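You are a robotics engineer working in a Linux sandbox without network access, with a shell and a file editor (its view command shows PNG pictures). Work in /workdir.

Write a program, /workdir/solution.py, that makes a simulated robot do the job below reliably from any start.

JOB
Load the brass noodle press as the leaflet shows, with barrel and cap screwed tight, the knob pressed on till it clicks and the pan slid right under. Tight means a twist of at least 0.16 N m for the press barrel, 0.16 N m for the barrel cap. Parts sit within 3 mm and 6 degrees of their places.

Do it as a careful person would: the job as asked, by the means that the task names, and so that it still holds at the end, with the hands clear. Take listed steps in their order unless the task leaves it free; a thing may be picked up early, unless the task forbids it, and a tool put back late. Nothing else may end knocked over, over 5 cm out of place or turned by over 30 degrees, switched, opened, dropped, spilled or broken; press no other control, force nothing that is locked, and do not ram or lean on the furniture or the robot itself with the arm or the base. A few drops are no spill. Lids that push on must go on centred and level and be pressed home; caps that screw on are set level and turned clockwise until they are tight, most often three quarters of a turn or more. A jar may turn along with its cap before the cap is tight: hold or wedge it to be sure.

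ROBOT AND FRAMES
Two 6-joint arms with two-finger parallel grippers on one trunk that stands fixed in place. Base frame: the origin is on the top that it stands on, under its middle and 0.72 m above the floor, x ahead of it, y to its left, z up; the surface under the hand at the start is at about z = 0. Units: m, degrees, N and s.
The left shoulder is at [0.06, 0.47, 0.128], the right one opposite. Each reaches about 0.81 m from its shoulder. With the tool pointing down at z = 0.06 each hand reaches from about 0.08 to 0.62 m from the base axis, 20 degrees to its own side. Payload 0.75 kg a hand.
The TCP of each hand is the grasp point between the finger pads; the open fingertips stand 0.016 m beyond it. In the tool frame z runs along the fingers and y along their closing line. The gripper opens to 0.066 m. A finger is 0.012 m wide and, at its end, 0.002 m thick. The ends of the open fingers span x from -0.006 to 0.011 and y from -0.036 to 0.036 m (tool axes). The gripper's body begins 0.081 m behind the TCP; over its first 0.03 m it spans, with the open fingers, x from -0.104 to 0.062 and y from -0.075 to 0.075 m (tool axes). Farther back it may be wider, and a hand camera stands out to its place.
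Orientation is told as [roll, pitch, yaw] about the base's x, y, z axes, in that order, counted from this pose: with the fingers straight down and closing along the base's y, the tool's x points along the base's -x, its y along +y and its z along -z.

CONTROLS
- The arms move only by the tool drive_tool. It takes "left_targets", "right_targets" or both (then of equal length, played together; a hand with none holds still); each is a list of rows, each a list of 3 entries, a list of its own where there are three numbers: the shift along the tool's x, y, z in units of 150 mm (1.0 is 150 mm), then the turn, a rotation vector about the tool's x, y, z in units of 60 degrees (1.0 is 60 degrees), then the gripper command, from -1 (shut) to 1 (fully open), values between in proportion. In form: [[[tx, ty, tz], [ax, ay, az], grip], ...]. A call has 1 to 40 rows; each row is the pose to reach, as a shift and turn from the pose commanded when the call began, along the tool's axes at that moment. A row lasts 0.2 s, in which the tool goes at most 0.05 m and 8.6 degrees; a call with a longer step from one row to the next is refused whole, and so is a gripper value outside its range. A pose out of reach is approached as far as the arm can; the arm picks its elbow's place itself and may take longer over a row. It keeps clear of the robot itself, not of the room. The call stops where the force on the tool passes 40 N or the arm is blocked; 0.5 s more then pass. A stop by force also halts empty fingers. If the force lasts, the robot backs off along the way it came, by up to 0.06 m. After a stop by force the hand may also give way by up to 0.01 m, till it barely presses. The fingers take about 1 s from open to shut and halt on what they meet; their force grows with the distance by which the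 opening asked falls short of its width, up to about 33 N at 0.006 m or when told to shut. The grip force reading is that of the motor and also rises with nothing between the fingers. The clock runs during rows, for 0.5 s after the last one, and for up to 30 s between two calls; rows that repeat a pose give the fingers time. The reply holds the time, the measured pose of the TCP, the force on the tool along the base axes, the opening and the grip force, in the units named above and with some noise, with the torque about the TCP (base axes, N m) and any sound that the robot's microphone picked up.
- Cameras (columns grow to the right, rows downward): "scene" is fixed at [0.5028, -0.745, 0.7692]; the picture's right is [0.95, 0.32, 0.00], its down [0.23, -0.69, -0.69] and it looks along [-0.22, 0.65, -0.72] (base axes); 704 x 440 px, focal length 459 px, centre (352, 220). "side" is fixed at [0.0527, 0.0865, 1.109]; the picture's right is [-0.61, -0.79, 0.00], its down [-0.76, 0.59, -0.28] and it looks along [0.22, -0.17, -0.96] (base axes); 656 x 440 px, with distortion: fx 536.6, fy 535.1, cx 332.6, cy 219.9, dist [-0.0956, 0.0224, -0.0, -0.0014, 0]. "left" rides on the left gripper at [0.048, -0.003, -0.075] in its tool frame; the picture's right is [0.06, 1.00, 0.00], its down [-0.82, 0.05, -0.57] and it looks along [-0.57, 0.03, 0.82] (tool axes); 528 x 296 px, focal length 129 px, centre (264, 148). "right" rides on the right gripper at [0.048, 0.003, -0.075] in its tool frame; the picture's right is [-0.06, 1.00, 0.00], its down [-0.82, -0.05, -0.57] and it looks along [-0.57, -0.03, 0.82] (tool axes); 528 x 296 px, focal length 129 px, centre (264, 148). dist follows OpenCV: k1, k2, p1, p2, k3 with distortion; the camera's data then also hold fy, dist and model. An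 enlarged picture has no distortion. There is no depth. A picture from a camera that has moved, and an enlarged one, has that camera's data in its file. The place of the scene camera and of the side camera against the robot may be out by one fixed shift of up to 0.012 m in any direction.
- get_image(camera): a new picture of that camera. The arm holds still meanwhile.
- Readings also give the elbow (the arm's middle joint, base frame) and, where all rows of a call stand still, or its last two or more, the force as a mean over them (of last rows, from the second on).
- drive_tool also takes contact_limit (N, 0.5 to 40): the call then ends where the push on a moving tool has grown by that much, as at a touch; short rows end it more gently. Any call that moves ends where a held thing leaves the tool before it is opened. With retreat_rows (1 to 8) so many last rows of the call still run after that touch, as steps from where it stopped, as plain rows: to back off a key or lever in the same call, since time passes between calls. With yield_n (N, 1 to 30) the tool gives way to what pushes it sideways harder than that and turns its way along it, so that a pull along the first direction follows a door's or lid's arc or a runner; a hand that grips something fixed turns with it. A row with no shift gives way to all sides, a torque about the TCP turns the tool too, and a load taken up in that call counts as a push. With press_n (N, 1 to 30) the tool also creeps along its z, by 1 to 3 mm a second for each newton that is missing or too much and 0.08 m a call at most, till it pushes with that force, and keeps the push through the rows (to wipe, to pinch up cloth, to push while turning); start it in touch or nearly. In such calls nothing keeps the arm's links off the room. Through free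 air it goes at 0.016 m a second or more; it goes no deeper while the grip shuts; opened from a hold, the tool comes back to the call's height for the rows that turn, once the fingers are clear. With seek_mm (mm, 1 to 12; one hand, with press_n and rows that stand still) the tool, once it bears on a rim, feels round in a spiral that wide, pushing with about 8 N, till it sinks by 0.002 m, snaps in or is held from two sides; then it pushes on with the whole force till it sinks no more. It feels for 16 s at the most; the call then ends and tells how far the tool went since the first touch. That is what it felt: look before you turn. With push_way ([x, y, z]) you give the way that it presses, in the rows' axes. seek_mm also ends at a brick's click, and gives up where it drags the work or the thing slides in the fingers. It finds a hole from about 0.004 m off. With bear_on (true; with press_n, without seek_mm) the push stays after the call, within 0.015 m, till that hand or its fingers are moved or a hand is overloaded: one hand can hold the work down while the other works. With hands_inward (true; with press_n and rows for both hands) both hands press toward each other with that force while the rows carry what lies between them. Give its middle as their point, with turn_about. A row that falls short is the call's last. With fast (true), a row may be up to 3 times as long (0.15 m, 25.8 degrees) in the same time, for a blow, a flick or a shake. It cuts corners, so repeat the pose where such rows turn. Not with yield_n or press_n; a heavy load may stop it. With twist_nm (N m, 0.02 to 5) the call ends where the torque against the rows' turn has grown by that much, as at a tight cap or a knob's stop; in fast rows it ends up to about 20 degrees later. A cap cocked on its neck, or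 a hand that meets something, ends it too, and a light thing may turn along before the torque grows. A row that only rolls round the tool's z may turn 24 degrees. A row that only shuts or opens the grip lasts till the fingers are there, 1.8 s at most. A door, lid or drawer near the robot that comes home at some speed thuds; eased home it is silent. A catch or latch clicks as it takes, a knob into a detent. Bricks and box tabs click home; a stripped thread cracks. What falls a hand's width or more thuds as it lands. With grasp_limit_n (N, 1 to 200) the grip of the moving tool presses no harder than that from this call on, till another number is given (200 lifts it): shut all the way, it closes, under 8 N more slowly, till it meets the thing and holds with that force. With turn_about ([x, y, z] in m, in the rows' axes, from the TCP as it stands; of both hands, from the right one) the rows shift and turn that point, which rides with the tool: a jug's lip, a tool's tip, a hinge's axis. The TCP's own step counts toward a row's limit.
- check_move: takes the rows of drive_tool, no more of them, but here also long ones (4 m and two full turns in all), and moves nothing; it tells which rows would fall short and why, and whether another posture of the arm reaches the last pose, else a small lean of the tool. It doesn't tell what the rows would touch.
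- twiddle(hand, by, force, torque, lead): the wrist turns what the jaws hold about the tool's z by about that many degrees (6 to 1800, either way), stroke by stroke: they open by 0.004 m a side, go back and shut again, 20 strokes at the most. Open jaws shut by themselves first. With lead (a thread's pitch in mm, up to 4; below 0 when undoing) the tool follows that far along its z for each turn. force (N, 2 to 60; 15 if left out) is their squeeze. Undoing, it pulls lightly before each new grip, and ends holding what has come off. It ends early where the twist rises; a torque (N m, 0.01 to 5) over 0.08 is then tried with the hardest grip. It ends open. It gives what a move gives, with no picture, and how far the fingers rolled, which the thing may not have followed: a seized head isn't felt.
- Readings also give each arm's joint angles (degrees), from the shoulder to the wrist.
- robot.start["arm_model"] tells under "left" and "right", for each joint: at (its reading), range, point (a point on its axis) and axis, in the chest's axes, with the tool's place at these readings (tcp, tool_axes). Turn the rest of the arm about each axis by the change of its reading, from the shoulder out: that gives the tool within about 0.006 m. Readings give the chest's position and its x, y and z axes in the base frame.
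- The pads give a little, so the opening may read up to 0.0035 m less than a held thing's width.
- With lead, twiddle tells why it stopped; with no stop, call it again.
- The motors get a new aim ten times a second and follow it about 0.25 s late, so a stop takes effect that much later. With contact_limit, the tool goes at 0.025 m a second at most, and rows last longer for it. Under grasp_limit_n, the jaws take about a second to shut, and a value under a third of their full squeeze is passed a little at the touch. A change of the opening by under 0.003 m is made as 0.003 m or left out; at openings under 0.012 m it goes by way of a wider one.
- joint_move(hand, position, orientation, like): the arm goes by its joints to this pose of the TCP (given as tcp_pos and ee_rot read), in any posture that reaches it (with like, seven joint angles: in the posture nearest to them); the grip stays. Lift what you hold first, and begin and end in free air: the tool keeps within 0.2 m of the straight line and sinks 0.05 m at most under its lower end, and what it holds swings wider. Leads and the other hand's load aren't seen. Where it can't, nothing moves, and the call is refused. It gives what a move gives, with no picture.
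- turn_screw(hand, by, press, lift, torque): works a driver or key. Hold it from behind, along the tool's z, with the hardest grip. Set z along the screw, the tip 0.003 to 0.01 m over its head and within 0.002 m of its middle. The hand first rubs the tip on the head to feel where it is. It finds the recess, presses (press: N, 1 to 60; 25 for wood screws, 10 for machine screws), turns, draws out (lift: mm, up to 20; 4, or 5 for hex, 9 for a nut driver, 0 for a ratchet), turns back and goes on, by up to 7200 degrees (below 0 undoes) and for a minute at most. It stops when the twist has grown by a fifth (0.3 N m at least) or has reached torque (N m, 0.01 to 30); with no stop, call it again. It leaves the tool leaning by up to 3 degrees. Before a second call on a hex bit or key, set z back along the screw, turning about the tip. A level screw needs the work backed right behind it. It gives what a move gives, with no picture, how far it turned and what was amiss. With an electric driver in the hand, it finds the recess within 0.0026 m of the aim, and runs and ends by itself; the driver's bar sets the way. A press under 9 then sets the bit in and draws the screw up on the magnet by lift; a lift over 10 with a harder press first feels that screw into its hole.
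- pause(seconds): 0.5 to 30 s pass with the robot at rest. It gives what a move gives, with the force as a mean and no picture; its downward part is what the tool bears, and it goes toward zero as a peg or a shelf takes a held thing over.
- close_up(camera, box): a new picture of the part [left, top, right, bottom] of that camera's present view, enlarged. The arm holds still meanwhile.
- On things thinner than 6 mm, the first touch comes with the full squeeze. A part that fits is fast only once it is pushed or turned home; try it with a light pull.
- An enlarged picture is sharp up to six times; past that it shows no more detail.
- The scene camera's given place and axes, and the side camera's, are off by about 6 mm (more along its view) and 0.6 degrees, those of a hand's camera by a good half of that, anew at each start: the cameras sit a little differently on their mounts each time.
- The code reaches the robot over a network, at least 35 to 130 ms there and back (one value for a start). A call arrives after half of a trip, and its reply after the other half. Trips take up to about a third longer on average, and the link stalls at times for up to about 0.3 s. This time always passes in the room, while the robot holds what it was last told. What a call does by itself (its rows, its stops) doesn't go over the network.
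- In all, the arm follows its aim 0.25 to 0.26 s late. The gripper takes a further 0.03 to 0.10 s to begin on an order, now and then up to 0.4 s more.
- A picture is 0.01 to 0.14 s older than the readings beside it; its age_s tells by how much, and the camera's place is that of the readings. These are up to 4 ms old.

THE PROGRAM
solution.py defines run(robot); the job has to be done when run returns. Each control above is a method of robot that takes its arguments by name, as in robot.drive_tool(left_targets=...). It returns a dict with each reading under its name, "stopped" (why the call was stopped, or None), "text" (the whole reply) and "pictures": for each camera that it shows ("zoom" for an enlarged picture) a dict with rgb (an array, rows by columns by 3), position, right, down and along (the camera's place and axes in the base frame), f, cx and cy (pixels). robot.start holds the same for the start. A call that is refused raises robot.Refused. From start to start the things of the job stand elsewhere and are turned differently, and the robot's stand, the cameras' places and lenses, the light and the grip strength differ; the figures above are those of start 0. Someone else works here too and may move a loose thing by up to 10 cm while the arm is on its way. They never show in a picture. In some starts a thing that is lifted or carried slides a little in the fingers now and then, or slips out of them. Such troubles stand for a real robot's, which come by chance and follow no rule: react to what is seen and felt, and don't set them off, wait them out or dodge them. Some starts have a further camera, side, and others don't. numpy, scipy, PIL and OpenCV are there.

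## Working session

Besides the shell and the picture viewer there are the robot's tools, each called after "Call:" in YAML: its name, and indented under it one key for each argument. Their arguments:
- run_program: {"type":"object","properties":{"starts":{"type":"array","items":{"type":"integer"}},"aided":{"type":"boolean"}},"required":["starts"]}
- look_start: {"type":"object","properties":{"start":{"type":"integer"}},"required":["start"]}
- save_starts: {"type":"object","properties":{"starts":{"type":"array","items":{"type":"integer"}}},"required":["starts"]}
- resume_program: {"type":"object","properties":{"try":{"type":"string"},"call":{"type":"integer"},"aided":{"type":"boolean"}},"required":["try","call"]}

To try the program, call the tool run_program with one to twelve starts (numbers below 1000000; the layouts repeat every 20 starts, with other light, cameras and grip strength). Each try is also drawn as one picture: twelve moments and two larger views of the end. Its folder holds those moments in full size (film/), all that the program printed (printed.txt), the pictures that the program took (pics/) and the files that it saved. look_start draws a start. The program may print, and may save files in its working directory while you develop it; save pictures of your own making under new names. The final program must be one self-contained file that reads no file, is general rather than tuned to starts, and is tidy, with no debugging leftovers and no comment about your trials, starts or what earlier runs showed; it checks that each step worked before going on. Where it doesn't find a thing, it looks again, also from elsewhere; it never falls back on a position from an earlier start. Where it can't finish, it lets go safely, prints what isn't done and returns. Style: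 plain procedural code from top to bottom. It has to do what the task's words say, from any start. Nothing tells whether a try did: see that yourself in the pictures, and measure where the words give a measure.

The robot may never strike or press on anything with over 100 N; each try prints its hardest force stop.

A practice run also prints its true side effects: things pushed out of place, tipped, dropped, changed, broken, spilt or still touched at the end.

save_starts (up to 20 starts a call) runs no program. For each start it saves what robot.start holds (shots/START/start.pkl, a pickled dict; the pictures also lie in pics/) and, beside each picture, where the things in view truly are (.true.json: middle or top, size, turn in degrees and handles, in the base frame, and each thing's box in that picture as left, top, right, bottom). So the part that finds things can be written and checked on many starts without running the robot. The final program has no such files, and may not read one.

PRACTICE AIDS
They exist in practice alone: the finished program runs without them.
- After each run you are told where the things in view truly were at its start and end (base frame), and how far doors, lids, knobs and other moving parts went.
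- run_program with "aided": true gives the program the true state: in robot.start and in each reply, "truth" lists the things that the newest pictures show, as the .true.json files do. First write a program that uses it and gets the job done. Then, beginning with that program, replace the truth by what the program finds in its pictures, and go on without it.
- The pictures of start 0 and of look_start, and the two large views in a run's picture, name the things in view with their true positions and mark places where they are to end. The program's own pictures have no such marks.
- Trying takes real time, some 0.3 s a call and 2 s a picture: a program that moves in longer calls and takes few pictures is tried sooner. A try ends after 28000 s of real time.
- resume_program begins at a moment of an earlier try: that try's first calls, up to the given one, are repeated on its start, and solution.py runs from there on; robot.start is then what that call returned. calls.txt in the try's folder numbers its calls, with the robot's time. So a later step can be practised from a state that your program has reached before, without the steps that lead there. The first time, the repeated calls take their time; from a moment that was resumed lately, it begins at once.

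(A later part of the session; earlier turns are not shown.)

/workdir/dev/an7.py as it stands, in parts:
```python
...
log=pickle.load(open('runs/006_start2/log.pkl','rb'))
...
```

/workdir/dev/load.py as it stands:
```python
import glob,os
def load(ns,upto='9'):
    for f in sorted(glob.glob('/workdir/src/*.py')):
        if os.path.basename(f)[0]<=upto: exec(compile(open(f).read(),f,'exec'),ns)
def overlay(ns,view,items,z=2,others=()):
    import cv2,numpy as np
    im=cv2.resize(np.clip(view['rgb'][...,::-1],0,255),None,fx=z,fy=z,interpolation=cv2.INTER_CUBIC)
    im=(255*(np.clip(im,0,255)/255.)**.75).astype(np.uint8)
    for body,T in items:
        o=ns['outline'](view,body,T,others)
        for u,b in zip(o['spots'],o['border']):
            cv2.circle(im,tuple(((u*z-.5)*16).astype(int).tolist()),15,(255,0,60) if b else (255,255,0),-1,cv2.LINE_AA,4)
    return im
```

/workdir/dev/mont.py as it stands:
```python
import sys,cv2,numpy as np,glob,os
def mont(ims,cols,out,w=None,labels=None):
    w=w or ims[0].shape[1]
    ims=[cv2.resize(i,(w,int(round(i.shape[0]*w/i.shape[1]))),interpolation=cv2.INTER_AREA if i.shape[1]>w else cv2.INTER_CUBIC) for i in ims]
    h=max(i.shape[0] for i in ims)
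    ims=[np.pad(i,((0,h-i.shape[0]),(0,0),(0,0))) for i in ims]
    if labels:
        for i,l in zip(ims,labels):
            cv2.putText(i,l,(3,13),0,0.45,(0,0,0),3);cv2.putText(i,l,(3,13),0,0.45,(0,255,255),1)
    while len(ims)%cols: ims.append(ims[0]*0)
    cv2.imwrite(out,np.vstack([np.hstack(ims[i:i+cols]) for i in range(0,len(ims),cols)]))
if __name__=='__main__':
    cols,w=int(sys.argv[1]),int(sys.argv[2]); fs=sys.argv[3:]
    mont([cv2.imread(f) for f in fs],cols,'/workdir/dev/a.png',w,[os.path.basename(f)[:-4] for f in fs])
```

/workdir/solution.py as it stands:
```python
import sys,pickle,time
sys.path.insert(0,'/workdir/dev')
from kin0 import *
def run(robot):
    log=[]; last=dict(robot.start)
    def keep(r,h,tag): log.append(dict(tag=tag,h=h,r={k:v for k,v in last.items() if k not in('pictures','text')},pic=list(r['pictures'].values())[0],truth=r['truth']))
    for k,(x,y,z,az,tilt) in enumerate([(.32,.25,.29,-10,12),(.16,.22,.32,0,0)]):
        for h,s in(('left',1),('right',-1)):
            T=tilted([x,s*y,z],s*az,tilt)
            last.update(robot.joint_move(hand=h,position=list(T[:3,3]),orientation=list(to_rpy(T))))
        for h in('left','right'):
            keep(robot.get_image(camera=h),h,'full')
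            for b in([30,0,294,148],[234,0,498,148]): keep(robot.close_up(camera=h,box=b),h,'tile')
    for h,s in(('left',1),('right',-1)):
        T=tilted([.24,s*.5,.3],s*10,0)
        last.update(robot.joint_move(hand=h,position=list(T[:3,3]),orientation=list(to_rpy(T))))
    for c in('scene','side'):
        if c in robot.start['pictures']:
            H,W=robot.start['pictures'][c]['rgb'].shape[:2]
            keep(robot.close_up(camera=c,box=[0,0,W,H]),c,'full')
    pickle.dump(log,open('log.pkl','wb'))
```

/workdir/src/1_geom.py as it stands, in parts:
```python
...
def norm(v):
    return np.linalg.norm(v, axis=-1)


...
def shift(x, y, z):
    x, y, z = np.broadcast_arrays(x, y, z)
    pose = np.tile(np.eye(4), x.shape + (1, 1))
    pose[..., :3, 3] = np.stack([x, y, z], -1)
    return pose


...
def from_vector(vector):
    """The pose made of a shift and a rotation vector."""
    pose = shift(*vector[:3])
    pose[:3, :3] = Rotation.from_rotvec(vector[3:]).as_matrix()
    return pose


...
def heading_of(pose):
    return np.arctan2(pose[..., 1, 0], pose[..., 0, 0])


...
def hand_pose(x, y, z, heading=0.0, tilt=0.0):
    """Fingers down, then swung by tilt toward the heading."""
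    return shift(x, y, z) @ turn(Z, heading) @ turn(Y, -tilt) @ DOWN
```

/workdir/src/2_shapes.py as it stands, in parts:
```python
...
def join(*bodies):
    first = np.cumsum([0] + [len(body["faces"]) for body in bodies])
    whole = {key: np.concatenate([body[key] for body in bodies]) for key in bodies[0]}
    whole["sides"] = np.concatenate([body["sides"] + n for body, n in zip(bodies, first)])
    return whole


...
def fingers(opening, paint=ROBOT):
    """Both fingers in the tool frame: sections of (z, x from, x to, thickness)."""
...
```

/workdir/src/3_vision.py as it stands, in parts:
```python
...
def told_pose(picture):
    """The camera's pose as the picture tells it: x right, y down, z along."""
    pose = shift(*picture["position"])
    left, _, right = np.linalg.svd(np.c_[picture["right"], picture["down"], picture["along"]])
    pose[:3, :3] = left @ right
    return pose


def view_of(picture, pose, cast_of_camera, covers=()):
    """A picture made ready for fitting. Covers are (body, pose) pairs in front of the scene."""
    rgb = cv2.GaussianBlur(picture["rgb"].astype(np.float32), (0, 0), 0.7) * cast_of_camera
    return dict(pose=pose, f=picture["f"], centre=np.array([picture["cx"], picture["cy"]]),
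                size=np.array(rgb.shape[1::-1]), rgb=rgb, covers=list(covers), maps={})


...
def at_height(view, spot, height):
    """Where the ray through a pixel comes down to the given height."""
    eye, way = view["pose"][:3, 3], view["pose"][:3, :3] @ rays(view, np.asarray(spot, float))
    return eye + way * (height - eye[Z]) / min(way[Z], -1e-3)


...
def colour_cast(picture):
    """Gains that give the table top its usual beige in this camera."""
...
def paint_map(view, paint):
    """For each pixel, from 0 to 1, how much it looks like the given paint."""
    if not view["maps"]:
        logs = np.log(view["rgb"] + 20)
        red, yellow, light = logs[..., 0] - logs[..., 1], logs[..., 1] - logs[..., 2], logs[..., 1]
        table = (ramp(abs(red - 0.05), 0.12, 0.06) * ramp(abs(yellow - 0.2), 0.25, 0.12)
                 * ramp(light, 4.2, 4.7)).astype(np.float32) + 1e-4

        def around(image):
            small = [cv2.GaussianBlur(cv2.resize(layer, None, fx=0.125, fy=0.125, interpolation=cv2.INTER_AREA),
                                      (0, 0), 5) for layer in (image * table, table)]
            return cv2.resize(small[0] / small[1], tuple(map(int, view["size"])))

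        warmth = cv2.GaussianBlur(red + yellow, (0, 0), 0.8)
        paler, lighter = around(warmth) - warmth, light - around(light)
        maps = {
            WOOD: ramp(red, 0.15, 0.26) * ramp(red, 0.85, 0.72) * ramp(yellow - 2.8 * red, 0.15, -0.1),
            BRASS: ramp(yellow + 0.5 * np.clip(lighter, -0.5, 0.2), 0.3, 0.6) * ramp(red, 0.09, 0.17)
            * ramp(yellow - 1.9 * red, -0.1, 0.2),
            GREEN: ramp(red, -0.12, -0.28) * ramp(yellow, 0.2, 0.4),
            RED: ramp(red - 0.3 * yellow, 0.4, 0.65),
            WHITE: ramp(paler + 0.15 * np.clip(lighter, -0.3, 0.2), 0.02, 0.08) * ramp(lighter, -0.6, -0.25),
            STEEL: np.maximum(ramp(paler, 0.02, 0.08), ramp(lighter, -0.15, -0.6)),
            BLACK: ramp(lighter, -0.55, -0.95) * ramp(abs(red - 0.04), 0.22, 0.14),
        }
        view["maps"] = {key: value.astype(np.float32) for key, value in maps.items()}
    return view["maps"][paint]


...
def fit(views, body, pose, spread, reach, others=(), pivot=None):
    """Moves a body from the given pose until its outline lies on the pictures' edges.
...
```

View /workdir/start0/pics/000_scene.png

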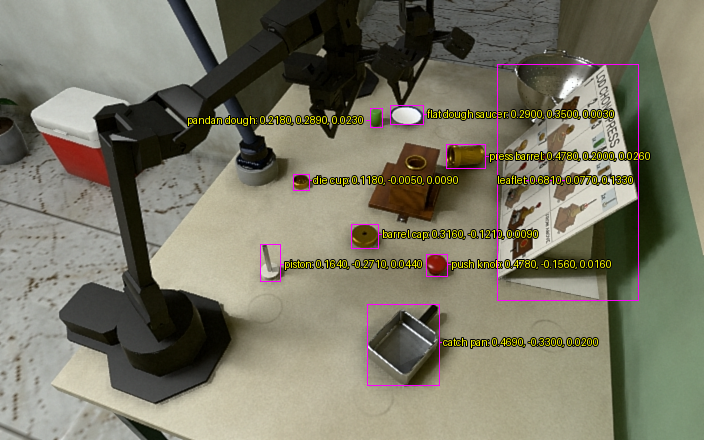

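```bash
cd /workdir && cat dev/an6.py dev/an7.py && ls runs runs/008_start12 && python3 -c "
import pickle
L=pickle.load(open('runs/008_start12/log.pkl','rb'))
for t in L[0]['truth']: print(t)
print(L[0]['r'].keys())
"
```

```text
from an4 import *
from scipy.optimize import least_squares
V=pickle.load(open('dev/V.pkl','rb'))
def frames(h,q):
    s=SG[h]
    A=Rz(s*q[0]); B=A@Ry(q[1]+OFF); C=A@Ry(q[1]+q[2]); D=C@Rz(s*q[3])@Ry(q[4])
    el=SH[h]+B[:,2]*L1; w=el+C[:,2]*L2
    return [SH[h],SH[h],el,w,w,w],[s*A[:,2],A[:,1],A[:,1],s*C[:,2],D[:,1],s*D[:,2]],el,w
def grav(h,q):
    P,ax,el,w=frames(h,q); T=fk(h,q)
    ms=[(.8,(SH[h]+el)/2,1),(.9,(el+w)/2,2),(.9,apply(T,[-.01,0,-.12]),5)]
    return np.array([sum(np.cross(c-P[j],[0,0,-9.8*m])@ax[j] for m,c,k in ms if k>=j) for j in range(6)])
for run in('005_start2','005_start12'):
    for v in V:
        if v['run']==run and 'move' not in v: print(v['h'],v['S'][:3,3]*1000,np.degrees(logr(v['S'][:3,:3])))
    for h in('left','right'):
        W=[v for v in V if v['run']==run and v['h']==h]
        Q=[ik(h,tread(v['move']['r'],h)) for v in W]; C=[inv(fk(h,q))@v['T'] for q,v in zip(Q,W)]; C=C[0]
        Qc=[ik(h,v['T']@inv(C)) for v in W]; G=[grav(h,q) for q in Qc]
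        S0=[v['S'] for v in V if v['run']==run and 'move' not in v]; x0=np.mean([s[:2,3] for s in S0],0); y0=np.mean([logr(s[:3,:3])[2] for s in S0])
        for mode in (0,1):
          def res(p):
            S=pose(Rz(y0+p[2]),[*(x0+p[:2]),0]); out=[]
            for v,q,g in zip(W,Qc,G):
                Tc=fk(h,q+p[3:9]+mode*g*p[15:21])@C@pose(rotv(p[9:12]),p[12:15])
                E=inv(S)@Tc@inv(v['T'])@v['S']; out.append(np.r_[(apply(E,[0,0,.1])-[0,0,.1])*1000,np.degrees(logr(E[:3,:3]))*3])
            return np.r_[np.ravel(out),p[:2]/.004,p[2]/.005,p[3:9]/.05,p[9:12]/.006,p[12:15]/.004,p[15:21]/np.array([.01,.01,.01,.1,.1,.1])]
          s=least_squares(res,np.zeros(21)); p=s.x; R=s.fun[:6*len(W)].reshape(-1,6)
          print(run,h,mode,'rms',np.sqrt((R**2).mean(0))/[1,1,1,3,3,3],'dq',np.degrees(p[3:9]),'cam',np.degrees(p[9:12]),p[12:15]*1000,'flex',np.degrees(p[15:21]))
import sys,pickle,json,glob
sys.path.insert(0,'/workdir/dev')
from vis0 import *
from mont import mont
np.set_printoptions(precision=2,suppress=True,linewidth=200)
def cls(v,m):
    a,b,l=v['a'],v['b'],v['l']
    if m==WOOD: p=ramp(a,.19,.3)*ramp(a,.8,.7)*ramp(b-2.2*a,.3,.1)
    if m==BRASS: p=ramp(b,.5,.8)*ramp(a,.08,.16)
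    if m==GREEN: p=ramp(a,-.1,-.3)
    if m==RED: p=ramp(a,.5,.8)
    if m==WHITE: p=ramp(b,.2,.14)
    if m==STEEL: p=ramp(b,.2,.14)
    if m==BLACK: p=ramp(l,4.5,4.1)
    return p.astype(np.float32)
def measure(v,o,W):
    s=np.arange(-W-4,W+4.01,.5); P=o['u'][:,None]+o['n'][:,None]*s[:,None]
    t=o['n'][:,None]@np.array([[0,1],[-1,0]])
    c=sum(sample(v['smooth'],P+k*t) for k in(-1.5,0,1.5))/3
    g=np.linalg.norm(c[:,2:]-c[:,:-2],axis=2); g=np.pad(g,((0,0),(1,1)))/np.sqrt(c.mean(2)+20)
    w=np.zeros(g.shape)
    for m in set(o['inner']): w[o['inner']==m]=sample(cls(v,m),P[o['inner']==m])
    cs=np.cumsum(w,1)
    i=np.arange(8,len(s)-8); step=((cs[:,i-1]-cs[:,i-7])-(cs[:,i+6]-cs[:,i]))/6
    diff=(o['inner']!=o['outer'])[:,None]; weak=np.isin(o['inner'],(WHITE,STEEL))[:,None]
    sc=np.where(diff,np.clip(step,.3*weak,1)*g[:,i],0 if W>4 else .5*g[:,i])
    sc=sc*((g[:,i]>=g[:,i-1])&(g[:,i]>g[:,i+1]))*np.exp(-.5*(s[i]/W)**2)
    k=i[sc.argmax(1)]; r=np.arange(len(k))
    off=s[k]+.25*(g[r,k-1]-g[r,k+1])/np.minimum(g[r,k-1]-2*g[r,k]+g[r,k+1],-1e-6)
    return off,np.clip(sc.max(1)/1.0,0,1)
def fit(v,body,T,Ws,T0,rs):
    for W in Ws:
        o=outline(v,body,T); off,w=measure(v,o,W); goal=o['u']+o['n']*off[:,None]
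        for it in range(3):
            M=inv(v['T'])@T; X=apply(M,o['X']); r=np.sum((goal-pix(v,X))*o['n'],1)
            g=(np.c_[o['n'],-np.sum(o['n']*X[:,:2],1)/X[:,2]]*v['f']/X[:,2:])@M[:3,:3]
            J=np.c_[g,np.cross(o['X'],g)]; ww=w/(1+(r/(W/4))**2)
            D=inv(T)@T0; e=np.r_[D[:3,3],logr(D[:3,:3])]; Pr=np.diag([1e4]*3+[rs]*3)*W*W
            dx=np.linalg.solve(J.T@(J*ww[:,None])+Pr,J.T@(ww*r)+Pr@e)
            T=T@pose(rotv(dx[3:]),dx[:3])
    return T,o,r,w,g,J,Pr
def rrect(x0,x1,y0,y1,c,i,z):
    return [(x+sx*(-c+(c-i)*np.cos(a)) ,y+sy*(-c+(c-i)*np.sin(a)),z) for x,y,sx,sy,A in((x1,y1,1,1,(0,30,60,90)),(x0,y1,-1,1,(90,60,30,0)),(x0,y0,-1,-1,(0,30,60,90)),(x1,y0,1,-1,(90,60,30,0))) for a in np.radians(A)]
def pan(p):
    w,l,h,c,t,hl,hw,h0,h1=p; R=lambda i,z:rrect(-l,l,-w,w,c,i,z)
    return join(loft([[(0,0,0)]*16,R(1,0),R(0,1),R(0,h-.5),R(.5,h),R(t-.5,h),R(t,h-.5),R(t,2),[(0,0,2)]*16],STEEL),block(-hl,-l,-hw,hw,h0,h1,BLACK,.8))
SH_={'die cup':(lambda p:lathe([(0,0),(p[0]-.5,0),(p[0],.5),(p[0],p[1]-p[2]),(p[0]-p[2],p[1]),(p[3]+p[4],p[1]),(p[3],p[1]-p[4]),(p[3],p[5]),(0,p[5])],BRASS),[19,17,.8,17,.3,2],0),
'pandan dough':(lambda p:lathe([(0,0),(p[0]-p[2],0),(p[0],p[2]),(p[0],p[1]-p[2]),(p[0]-p[2],p[1]),(0,p[1])],GREEN),[15,45,2],0),
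'barrel cap':(lambda p:lathe([(p[3],p[4]),(24,p[4]),(24,0),(p[0],0),(p[0],p[1]-p[2]),(p[0]-p[2],p[1]),(p[3],p[1]),(p[3],p[4])],BRASS),[27.8,16.6,2,5.5,11.5],0),
'press barrel':(lambda p:lathe([(p[4],0),(p[0]-.7,0),(p[0],.7),(p[0],p[2]-.7),(p[0]-.7,p[2]),(p[3],p[2]),(p[3],p[1]-p[7]),(p[3]-p[7],p[1]),(p[6],p[1]),(p[6],p[5]),(p[4],p[5]),(p[4],0)],BRASS),[28.5,80,14,23,24.5,8,20,.8],1),
'push knob':(lambda p:lathe([(0,0),(p[2],0),(p[2],p[3]),(p[0]-2,p[3]),(p[0],p[4]),(p[0],p[5]),(19,p[6]),(13,p[7]),(0,p[1])],RED),[21,31,14,14,17,26,28.5,30.3],0),
'piston':(lambda p:join(lathe([(0,0),(p[0]-p[5],0),(p[0],p[5]),(p[0],p[2]),(0,p[2])],WHITE),lathe([(0,p[2]-1),(p[3],p[2]-1),(p[3],p[1]-p[4]),(p[3]-p[4],p[1]),(0,p[1])],STEEL,24)),[19,88,10,4.5,1.2,.6],1),
'catch pan':(pan,[43,50,40,9,2.5,98,6,18,37],0)}
log=pickle.load(open('runs/006_start2/log.pkl','rb'))
TT={t['name']:t for f in glob.glob('shots/2/pics/*.true.json') for t in json.load(open(f))['things']}
CAL={'left':([-0.04,-0.08,0.16,-0.09,-1.15,2.78],[-1.8,-1.42,-3.43]),'right':([0.78,0.76,-0.56,-3.12,1.97,-0.42],[0.71,0.46,3.34])}
order=['die cup','pandan dough','piston','catch pan','press barrel','barrel cap','push knob']; ims=[]
for name in sys.argv[1:] or order:
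    mk,p,fix=SH_[name]; p=np.array(p,float); p0=p.copy(); t=TT[name]; V=[]
    T0=pose(Rz(np.radians(t['yaw'])),[*t['centre'][:2],0])
    if name=='catch pan': T0=T0@pose(Rz(np.pi/2),[0,.024,0])
    if name=='press barrel':
        R=Rz(np.radians(t['yaw']))@Ry(np.radians(95)); T0=pose(R,t['centre']-R[:,2]*.04)
    for e in log:
        if e['tag']==name:
            v=view_of(e['pic']); h=e['h']; Tr=tread(e['r'],h); dq,dc=CAL[h]
            v['T']=fk(h,ik(h,Tr)+np.radians(dq))@inv(Tr)@v['T']@pose(np.eye(3),np.array(dc)/1000); V.append(v)
    if name=='die cup': V=V[:1]
    for k,sh in((4,[0,.003,-.0059]),(14,[0,0,-.006])):
        f=f'runs/003_start2/pics/{k+order.index(name):03d}_zoom'; c={a:np.array(b) for a,b in json.load(open(f+'.json')).items()}; c['rgb']=cv2.imread(f+'.png')[...,::-1]
        v=view_of(c); v['T'][:3,3]+=sh; V.append(v)
    body=mk(p)
    for v in V: v['S']=fit(v,body,T0,[40,40,30,30,20,20,10,10,6,6,4],T0,2000)[0]
    prior=np.full(len(p),3.); prior[fix]=1e6
    for it in range(8):
        body=mk(p); dE=[(mk(p+.01*np.eye(len(p))[k])['edges']-body['edges'])/.01 for k in range(len(p))]
        H=np.diag(prior); G=prior*(p0-p)
        for v in V:
            T,o,r,w,g,J,Pr=fit(v,body,v['S'],[4,4 if it<5 else 2],T0,2000); v['S']=T
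            K=np.array([np.sum(g*(d[o['edge'],0]*(1-o['t'][:,None])+d[o['edge'],1]*o['t'][:,None]),1) for d in dE]).T
            ww=w/(1+(r/(1.5 if it<5 else .6))**2); A=J.T@(J*ww[:,None])+Pr; B=J.T@(K*ww[:,None]); Ai=np.linalg.inv(A)
            H+=K.T@(K*ww[:,None])-B.T@Ai@B; G+=K.T@(ww*r)-B.T@Ai@(J.T@(ww*r))
        p+=np.linalg.solve(H,G)
    print(name,p,[(v['S'][:3,3]-T0[:3,3])*1000 for v in V])
    for v in (V[0],V[-2],V[-3]):
        o=outline(v,mk(p),v['S']); im=draw(v,[o]); c=(o['u'].min(0)+o['u'].max(0)); w=int(np.ptp(o['u'],axis=0).max()*1.08)
        ims.append(cv2.getRectSubPix(im,(2*w,2*w),tuple(map(float,c))))
mont(ims,6,'dev/a.png',330)
runs:
002_start0
003_start2
004_start2
005_start12
005_start2
006_start2
007_start0
007_start1
007_start2
007_start3
007_start4
007_start5
007_start6
007_start7
007_start8
007_start9
008_start10
008_start11
008_start12
008_start13
008_start14
008_start15
008_start16
008_start17
008_start18
008_start19

runs/008_start12:
calls.txt
film
film.png
log.pkl
pics
printed.txt
solution.py
{'name': 'die cup', 'centre': [0.171, 0.182, 0.009], 'size': [0.038, 0.038, 0.017], 'yaw': -61.0, 'tilt': 0, 'foot_top_z': [0.0, 0.017]}
{'name': 'pandan dough', 'centre': [0.213, 0.033, 0.023], 'size': [0.03, 0.03, 0.045], 'yaw': 149.0, 'tilt': 0, 'foot_top_z': [0.0, 0.045]}
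{'name': 'piston', 'centre': [0.336, -0.156, 0.044], 'size': [0.038, 0.038, 0.088], 'yaw': -87.0, 'tilt': 0, 'foot_top_z': [0.0, 0.088]}
{'name': 'catch pan', 'centre': [0.363, -0.374, 0.02], 'size': [0.086, 0.148, 0.04], 'yaw': 67.0, 'tilt': 0, 'foot_top_z': [0.0, 0.04]}
{'name': 'press barrel', 'centre': [0.309, 0.151, 0.026], 'size': [0.057, 0.057, 0.08], 'yaw': 71.0, 'tilt': 95, 'foot_top_z': [-0.008, 0.06]}
{'name': 'barrel cap', 'centre': [0.246, -0.145, 0.009], 'size': [0.056, 0.056, 0.017], 'yaw': 123.0, 'tilt': 0, 'foot_top_z': [0.0, 0.017]}
{'name': 'push knob', 'centre': [0.165, -0.229, 0.016], 'size': [0.042, 0.042, 0.031], 'yaw': 149.0, 'tilt': 0, 'foot_top_z': [0.0, 0.031]}
{'name': 'flat dough saucer', 'centre': [0.24, 0.3, 0.003], 'size': [0.084, 0.084, 0.006], 'yaw': -90.0, 'tilt': 0, 'foot_top_z': [0.0, 0.006]}
{'name': 'leaflet', 'centre': [0.618, 0.04, 0.133], 'size': [0.42, 0.193, 0.265], 'yaw': -85.0, 'tilt': 0, 'foot_top_z': [0.0, 0.265]}
{'name': 'colander', 'centre': [0.62, 0.44, 0.063], 'size': [0.3, 0.236, 0.125], 'yaw': -82.0, 'tilt': 0, 'foot_top_z': [0.0, 0.125], 'handles': [[0.64, 0.294, 0.121], [0.6, 0.586, 0.121]]}
dict_keys(['stopped', 'clock', 'left_tcp_pos', 'left_ee_rot', 'left_ft_force', 'left_moment', 'left_grip_width', 'left_gripper_force', 'left_joint angles', 'left_elbow', 'right_tcp_pos', 'right_ee_rot', 'right_ft_force', 'right_moment', 'right_grip_width', 'right_gripper_force', 'right_joint angles', 'right_elbow', 'chest position', 'chest axes', 'truth', 'arm_model'])
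```

```bash
cd /workdir && cat > dev/t1.py <<'EOF'
import sys,pickle,glob,time
sys.path.insert(0,'/workdir/dev')
from load import *; from mont import mont
load(globals(),'3')
np.set_printoptions(precision=3,suppress=True,linewidth=200)
def logof(s): return pickle.load(open(f'/workdir/runs/00{7 if s<10 else 8}_start{s}/log.pkl','rb'))
if __name__=='__main__':
    L=logof(0)
    for e in L[:3]+L[12:]: print({k:v for k,v in e['pic'].items() if k!='rgb'})
    for s in (0,5,11,17):
        S=pickle.load(open(f'shots/{s}/start.pkl','rb'))
        print(S['chest position'],S['arm_model']['left'] if s==0 else '')
EOF
python3 dev/t1.py
```

```text
{'position': array([0.259, 0.255, 0.346]), 'right': array([0.114, 0.994, 0.001]), 'down': array([ 0.691, -0.08 ,  0.718]), 'along': array([ 0.714, -0.081, -0.696]), 'f': 129.1, 'cx': 264.0, 'cy': 148.0, 'age_s': 0.099}
{'position': array([0.259, 0.255, 0.346]), 'right': array([0.114, 0.994, 0.001]), 'down': array([ 0.691, -0.08 ,  0.718]), 'along': array([ 0.714, -0.081, -0.696]), 'f': 258.2, 'cx': 468.0, 'cy': 296.0, 'age_s': 0.093}
{'position': array([0.258, 0.255, 0.346]), 'right': array([0.114, 0.994, 0.001]), 'down': array([ 0.691, -0.08 ,  0.718]), 'along': array([ 0.714, -0.081, -0.696]), 'f': 258.2, 'cx': 60.0, 'cy': 296.0, 'age_s': 0.096}
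{'position': array([ 0.503, -0.745,  0.769]), 'right': array([0.947, 0.321, 0.   ]), 'down': array([ 0.232, -0.685, -0.69 ]), 'along': array([-0.221,  0.653, -0.724]), 'f': 458.8, 'cx': 352.0, 'cy': 220.0, 'age_s': 0.088}
{'position': array([0.053, 0.086, 1.109]), 'right': array([-0.609, -0.793,  0.   ]), 'down': array([-0.763,  0.585, -0.275]), 'along': array([ 0.218, -0.168, -0.961]), 'f': 510.2, 'cx': 331.6, 'cy': 221.6, 'age_s': 0.107}
[-0.0001, 0.0001, 0.1278] {'at': [53.79, 27.97, 0.0, 45.42, 0.06, 107.62, 53.39], 'range': [[-175.0, 175.0], [-104.0, 70.0], [0.0, 0.0], [2.0, 178.0], [-175.0, 175.0], [-105.0, 126.0], [-175.0, 175.0]], 'point': [[0.06, 0.47, -0.048], [0.06, 0.47, 0.0], [0.06, 0.47, 0.0], [0.1742, 0.3141, 0.2371], [0.2874, 0.1594, 0.2943], [0.344, 0.0821, 0.3229], [0.3429, 0.0835, 0.2181]], 'axis': [[0.0, 0.0, -1.0], [0.8068, 0.5908, 0.0], [0.0, 0.0, 0.0], [0.8068, 0.5908, 0.0], [-0.5662, 0.7731, -0.2859], [0.807, 0.5906, -0.001], [0.0112, -0.0136, 0.9998]], 'slides': [False, False, False, False, False, False, False], 'tcp': [0.3419, 0.0848, 0.1231], 'tool_axes': [[-0.9999, 0.0063, 0.0105], [0.0064, 0.9999, 0.0135], [-0.0104, 0.0136, -0.9999]]}
[0.0, 0.0, 0.1279] 
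[-0.0002, 0.0002, 0.128] 
[0.0002, -0.0001, 0.1279] 
```

```bash
cd /workdir && sed -i 's/\* ramp(yellow - 1.9 \* red, -0.1, 0.2),/* ramp(yellow - 2.4 * red, -0.1, 0.2),/' src/3_vision.py && cat > dev/t2.py <<'EOF'
from t1 import *
np.set_printoptions(precision=4,suppress=True,linewidth=200)
print(logof(0)[0]['pic']['position'],logof(0)[0]['pic']['right'])
def blobs(view,paint,mask=None):
    m=(paint_map(view,paint)>0.5).astype(np.uint8)
    m=cv2.morphologyEx(m,cv2.MORPH_OPEN,np.ones((3,3),np.uint8))
    n,lab,st,c=cv2.connectedComponentsWithStats(m)
    return [(st[k,4],c[k]+.5) for k in range(1,n)]
ims=[];lab=[]
for s in range(20):
    L=logof(s); out=[]
    casts={}
    for i in (0,3,6,9,12,13):
        e=L[i]; casts.setdefault(e['h'],colour_cast(e['pic']))
        v=view_of(e['pic'],told_pose(e['pic']),casts[e['h']])
        if i<12: v['covers']=[(fingers(.066),v['pose']@inv(inv(hand_pose(0,0,0))@hand_pose(0,0,0))@inv(told_pose(e['pic']))@(shift(*e['r'][e['h']+'_tcp_pos'])@from_vector(np.r_[0,0,0,Rotation.from_euler('xyz',e['r'][e['h']+'_ee_rot'],degrees=True).as_rotvec()])@DOWN))]
        best=None;t0=time.time()
        for a,c in blobs(v,WOOD):
            p=at_height(v,c,.06); d=norm(p-v['pose'][:3,3]); area=a*(d/v['f'])**2
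            if area<.004 or not(0.1<p[0]<.6 and abs(p[1])<.3): continue
            f=fit([v],STAND,shift(p[0],p[1],0),[.03,.03,.02,.08,.08,.2] if i<12 else [.03,.03,.01,.015,.015,.2],.04)
            if best is None or f['score']>best['score']: best=f
        if best is None: out.append('none'); continue
        T=best['pose']; out.append('%.3f %.3f %.3f %4.0f s%.2f'%(*T[:3,3],heading_of(T)/DEG,best['score']))
        if best['score']<.6: ims.append(overlay(globals(),v,[(STAND,T)])); lab.append(f'{s} {i}')
    print(s,' | '.join(out),'%.1fs'%(time.time()-t0))
mont(ims[:12],3,'dev/a.png',640,lab[:12])
EOF
python3 dev/t2.py
```

```text
[0.2585 0.2547 0.3464] [0.1138 0.9935 0.0006]
0 0.380 0.057 -0.005    4 s0.45 | 0.361 0.054 0.007   -0 s0.79 | 0.368 0.069 0.006   -1 s0.61 | 0.270 0.045 0.005    0 s0.02 | 0.380 0.065 0.016    0 s0.83 | 0.391 0.046 0.000   -0 s0.94 0.0s
1 0.242 -0.025 -0.022    1 s0.05 | 0.225 -0.086 0.005    4 s0.05 | 0.214 -0.040 -0.010    1 s0.77 | 0.183 -0.049 0.000    1 s0.86 | 0.183 -0.049 0.003   -0 s0.79 | 0.177 -0.049 0.004    0 s0.86 0.0s
2 0.321 0.010 -0.006   -2 s0.82 | 0.291 0.015 0.025   -2 s0.20 | 0.290 0.016 0.004    3 s0.22 | 0.251 0.015 0.018   -1 s0.11 | 0.332 0.000 0.004   -0 s0.79 | 0.334 0.007 0.003    0 s0.86 0.0s
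3 0.338 0.104 0.001   -0 s0.85 | 0.318 0.164 0.020    0 s0.28 | 0.342 0.099 0.013   -2 s0.78 | 0.245 0.114 0.012   -2 s0.18 | 0.331 0.112 -0.009   -0 s0.75 | 0.331 0.104 0.001   -0 s0.85 0.0s
4 0.378 -0.066 0.003    1 s0.77 | 0.363 -0.067 -0.012    1 s0.28 | 0.267 -0.040 -0.008   -6 s0.06 | 0.387 -0.068 0.002    1 s0.72 | 0.375 -0.054 0.011   -0 s0.86 | 0.381 -0.053 0.001   -0 s0.90 0.0s
5 0.334 0.019 -0.013   -2 s0.77 | 0.274 0.011 0.011   -1 s0.21 | 0.261 0.010 -0.000    6 s0.05 | 0.252 0.005 0.002   -2 s0.13 | 0.321 -0.008 -0.006   -0 s0.78 | 0.327 -0.002 -0.003   -0 s0.83 0.0s
6 0.342 0.027 -0.020    0 s0.81 | 0.339 -0.020 -0.015    1 s0.81 | 0.284 0.040 -0.004   -0 s0.09 | 0.256 -0.012 0.006   -2 s0.05 | 0.333 0.004 -0.003    0 s0.74 | 0.334 0.007 0.002   -0 s0.85 0.0s
7 0.331 -0.031 0.002   -1 s0.38 | 0.309 -0.053 -0.000    1 s0.31 | 0.294 -0.013 -0.006   -2 s0.14 | 0.289 -0.079 -0.012   13 s0.12 | 0.325 -0.050 -0.001    1 s0.72 | 0.328 -0.043 0.003   -0 s0.93 0.0s
8 0.244 -0.054 -0.000    3 s0.23 | 0.301 -0.036 0.008   -2 s0.81 | 0.255 -0.046 -0.002    1 s0.27 | 0.271 -0.032 0.012   -2 s0.42 | 0.297 -0.055 0.005    1 s0.69 | 0.278 -0.048 0.003   -1 s0.82 0.0s
9 0.337 -0.045 -0.011   -3 s0.74 | 0.338 -0.065 -0.011   -2 s0.81 | 0.268 -0.058 0.007   -0 s0.08 | 0.339 -0.076 -0.012   -1 s0.62 | 0.325 -0.041 -0.001   -0 s0.71 | 0.329 -0.042 0.001   -0 s0.72 0.0s
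10 0.343 0.001 -0.001   -0 s0.78 | 0.358 -0.001 -0.004   -1 s0.84 | 0.280 -0.006 0.004    4 s0.00 | 0.272 0.005 -0.006    3 s0.05 | 0.322 -0.003 -0.002    0 s0.84 | 0.325 -0.003 -0.003    0 s0.80 0.0s
11 0.335 -0.039 -0.012    1 s0.74 | 0.341 -0.026 0.009   -1 s0.86 | 0.303 -0.025 -0.005    1 s0.19 | 0.285 -0.056 -0.000   13 s0.19 | 0.327 -0.068 -0.002   -0 s0.81 | 0.332 -0.053 0.000   -0 s0.93 0.0s
12 0.323 -0.010 0.015  -16 s0.17 | 0.337 0.001 0.007   -3 s0.59 | 0.272 0.021 -0.003    5 s0.05 | 0.240 -0.013 -0.006    7 s0.13 | 0.336 -0.008 0.000   -0 s0.79 | 0.334 -0.008 0.001   -0 s0.84 0.0s
13 0.379 -0.032 -0.015    0 s0.81 | 0.394 -0.059 -0.004   -5 s0.44 | 0.260 0.001 0.000    9 s0.10 | 0.387 -0.074 0.004   -3 s0.77 | 0.389 -0.050 0.006   -0 s0.81 | 0.374 -0.056 0.003    0 s0.81 0.0s
14 0.385 -0.080 0.023    7 s0.30 | 0.368 -0.056 -0.001    1 s0.29 | 0.309 -0.016 -0.009    5 s0.20 | 0.403 -0.054 0.010   -1 s0.83 | 0.373 -0.051 0.003    1 s0.79 | 0.368 -0.045 0.004   -0 s0.87 0.0s
15 0.361 -0.035 -0.003   -3 s0.27 | 0.355 -0.050 -0.006    1 s0.26 | none | 0.379 -0.102 -0.002   -0 s0.14 | 0.358 -0.027 -0.012   -0 s0.58 | 0.373 -0.045 -0.000   -0 s0.75 0.0s
16 0.280 0.088 0.006    2 s0.17 | 0.307 0.082 -0.013    1 s0.76 | 0.319 0.096 0.003    0 s0.87 | 0.239 0.091 -0.011  -12 s0.16 | 0.331 0.113 0.006   -0 s0.82 | 0.324 0.101 0.002   -0 s0.90 0.0s
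17 0.385 -0.049 -0.006   -2 s0.82 | 0.382 -0.039 0.006   -2 s0.79 | 0.321 -0.059 -0.004   -1 s0.04 | 0.374 -0.106 -0.002   -2 s0.15 | 0.362 -0.042 0.001    0 s0.82 | 0.378 -0.049 0.004   -0 s0.88 0.0s
18 0.291 0.018 0.005   -1 s0.24 | 0.295 0.010 -0.005    0 s0.18 | 0.246 0.003 0.005    4 s0.14 | 0.252 0.016 0.004    2 s0.03 | 0.333 -0.003 -0.002    0 s0.79 | 0.337 0.004 -0.001   -0 s0.86 0.0s
19 0.291 -0.001 -0.004   -1 s0.16 | 0.326 -0.021 -0.019    2 s0.73 | 0.262 0.010 0.004   -0 s0.06 | 0.263 -0.020 -0.014   -2 s0.09 | 0.336 0.007 -0.009    0 s0.81 | 0.331 -0.004 0.004    0 s0.82 0.0s
```

View /workdir/dev/a.png

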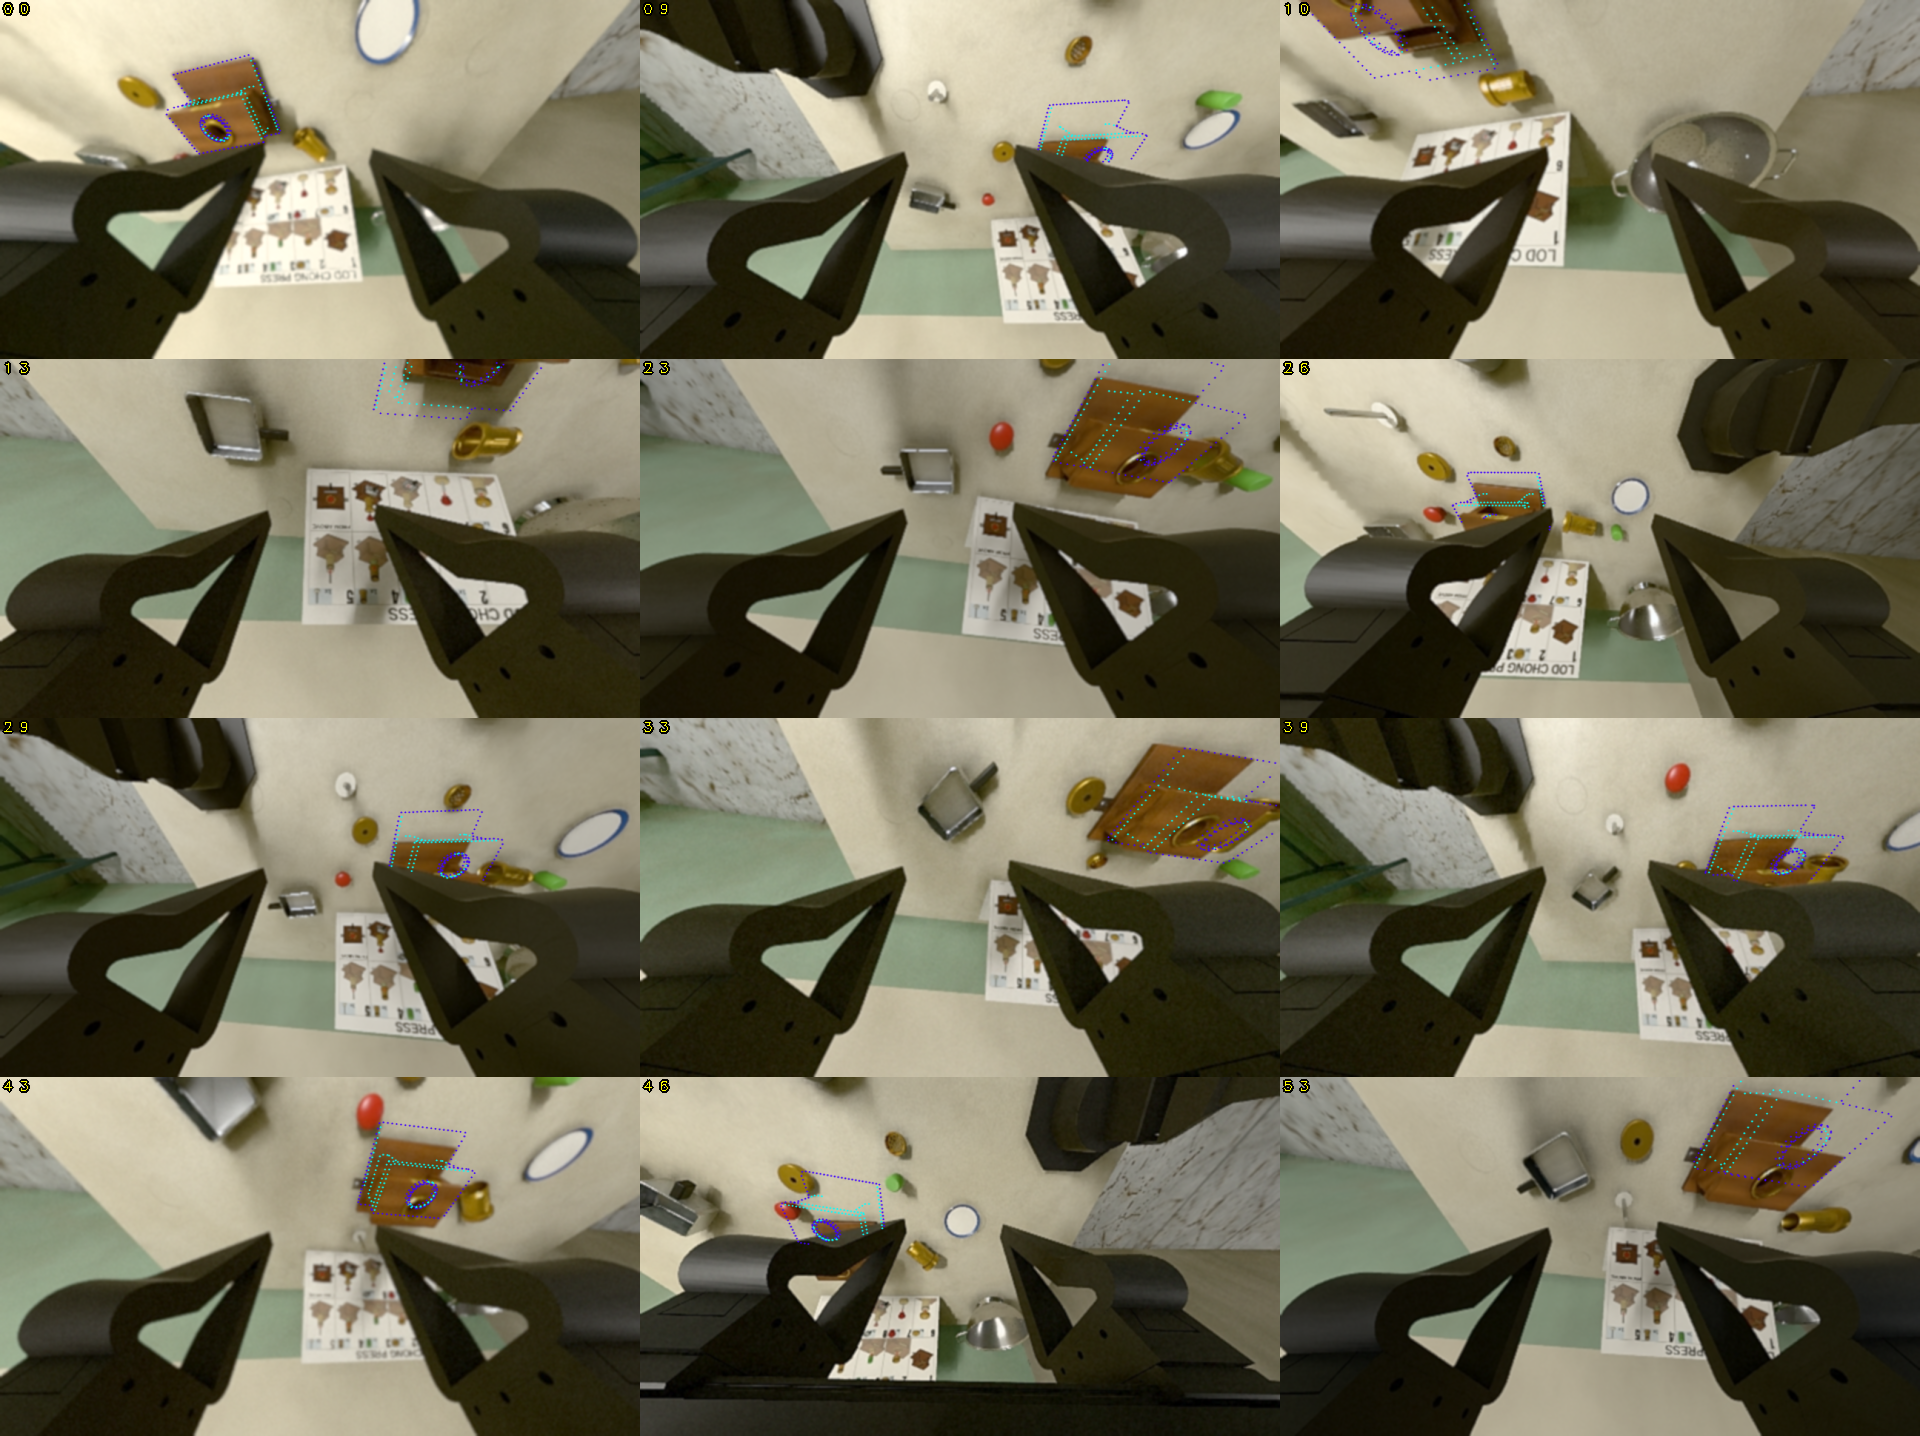

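```bash
cd /workdir && cat runs/005_start2/solution.py | head -60; cat dev/an5.py
```

```text
import sys,pickle,time
sys.path.insert(0,'/workdir/dev')
from kin0 import *
def proj(p,c):
    d=np.array(p)-c['position']; z=d@c['along']
    return np.stack([c['cx']+c['f']*(d@c['right'])/z, c['cy']+c['f']*(d@c['down'])/z],-1)
def run(robot):
    rng=np.random.default_rng(1)
    log=[]; Q={}
    def rec(r,tag,h):
        log.append(dict(tag=tag,h=h,Q={k:v.copy() for k,v in Q.items()},r={k:v for k,v in r.items() if k not in('text',)}))
    def go(h,q,hold=0):
        T0=fk(h,Q[h]); P=jpath(h,Q[h],q)
        r=robot.drive_tool(**{h+'_targets':[row(T0,T,1) for T in P+[P[-1]]*hold]})
        if r['stopped']: print(r['stopped'])
        Q[h]=q.copy(); rec(r,'move',h); return r
    park={'left':tilted([0.3,0.45,0.3],0,0),'right':tilted([0.3,-0.45,0.3],0,0)}
    for h in park:
        T=park[h]
        r=robot.joint_move(hand=h,position=list(T[:3,3]),orientation=list(to_rpy(T))); Q[h]=ik(h,T)
    L=[t for t in robot.start['truth'] if t['name']=='leaflet'][0]['centre']
    S=np.array([L[0]-0.255,L[1],0.05])
    box=np.array([[x,y,z] for x in(-.1,.06) for y in (-.1,.1) for z in (-.05,.05)])+S
    for cam in ('scene','side'):
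        r=robot.get_image(camera=cam); rec(r,'pic',cam); c=r['pictures'][cam]
        uv=proj(box,c); r=robot.close_up(camera=cam,box=[float(v) for v in (*uv.min(0),*uv.max(0))]); rec(r,'zoom',cam)
    for h in park:
        az0=np.degrees(np.arctan2(*(S-SH[h])[[1,0]]))
        n=0
        while n<14:
            tilt=rng.uniform(0,45); az=az0+rng.uniform(-50,50)
            roll=rng.uniform(-170,170) if n%2 else rng.uniform(-60,60)
            T=tilted(S+[0,0,rng.uniform(.11,.2)]+np.r_[rng.uniform(-.06,.06,2),0],az,tilt,roll)
            cam=T@[.048,0,-.075,1]; d=S-cam[:3]; d=T[:3,:3].T@d/np.linalg.norm(d)
            ang=np.degrees(np.arctan2(-d[0],d[2]))
            q=ik(h,T)
            if q is None or q[2]<.6 or abs(q[5])>2.9 or q[4]>2.1 or not -3<ang<22 or abs(d[1])>.3: continue
            if len(jpath(h,Q[h],q))>38: continue
            n+=1
            go(h,q,1)
            r=robot.get_image(camera=h); rec(r,'pic',h); c=r['pictures'][h]
            uv=proj(box,c); lo=np.maximum(uv.min(0),0);hi=np.minimum(uv.max(0),[528,296])
            r=robot.close_up(camera=h,box=[float(v) for v in (*lo,*hi)]); rec(r,'zoom',h)
        q=ik(h,tilted(S+[-.03,0,.14],az0,20)); go(h,q,1)
        for st in [.5]*6+[-.5]*8+[.25]*10:
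            q=q+np.radians(st)*np.array([1,1,-1,1,1,1]); go(h,q)
        for i in range(2): rec(robot.pause(seconds=1),'pause',h)
        go(h,ik(h,park[h]))
    pickle.dump(log,open('log.pkl','wb'))
from an4 import *
V=pickle.load(open('dev/V.pkl','rb'))
def rblock(x0,x1,y0,y1,z0,z1,paint,c):
    def ring(z,i):
        return [(x+sx*(-c+(c-i)*np.cos(a)) ,y+sy*(-c+(c-i)*np.sin(a)),z) for x,y,sx,sy,A in((x1,y1,1,1,(0,45,90)),(x0,y1,-1,1,(90,45,0)),(x0,y0,-1,-1,(0,45,90)),(x1,y0,1,-1,(90,45,0))) for a in np.radians(A)]
    mid=lambda z:[((x0+x1)/2,(y0+y1)/2,z)]*12
    return loft([mid(z0),ring(z0,c*.99),ring(z0+.29*c,.29*c),ring(z0+c,0),ring(z1-c,0),ring(z1-.29*c,.29*c),ring(z1,c*.99),mid(z1)],paint)
def stand2(p):
    a,b,zt,zb,bf,bb,bw,bz,lf,lb,li,lo,ro,ri,zr,z0,rx=p
    return join(block(-a,a,-b,b,zb,zt,WOOD),rblock(bf,bb,-bw,bw,z0,bz,WOOD,1.5),rblock(lf,lb,li,lo,bz-1.5,zb+1.5,WOOD,1.5),rblock(lf,lb,-lo,-li,bz-1.5,zb+1.5,WOOD,1.5),
      moved(lathe([(ri,zt),(ro,zt),(ro,zr-.5),(ro-.5,zr),(ri+.5,zr),(ri,zr-.5),(ri,zt)],BRASS),pose(np.eye(3),[rx/1000,0,0])))
p=np.array([42,70,90,74,-85,62,78,12,-39,39,47,64,23,19.5,96.,0,0]); p0=p.copy()
prior=np.full(len(p),.3); prior[1]=1e6; prior[2]=1e6
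for it in range(6):
    body=stand2(p); dE=[(stand2(p+.01*np.eye(len(p))[k])['edges']-body['edges'])/.01 for k in range(len(p))]
    H=np.diag(prior); G=prior*(p0-p); rs=[]
    for v in V:
        T,o,r,w=fit(v,body,v['S'],[3,2]); v['S']=T
        M=inv(v['T'])@T; X=apply(M,o['X'])
        g=np.c_[o['n'],-np.sum(o['n']*X[:,:2],1)/X[:,2]]*v['f']/X[:,2:]
        J=np.c_[g,np.cross(X,g)]
        K=np.array([np.sum(g*((d[o['edge'],0]*(1-o['t'][:,None])+d[o['edge'],1]*o['t'][:,None])@M[:3,:3].T),1) for d in dE]).T
        ww=w/(1+(r/.5)**2); A=J.T@(J*ww[:,None]); B=J.T@(K*ww[:,None]); Ai=np.linalg.inv(A)
        H+=K.T@(K*ww[:,None])-B.T@Ai@B; G+=K.T@(ww*r)-B.T@Ai@(J.T@(ww*r)); rs.append(np.median(abs(r[w>.5])))
    p+=1.5*np.linalg.solve(H,G); print(p,np.mean(rs))
pickle.dump(V,open('dev/V.pkl','wb'))
```

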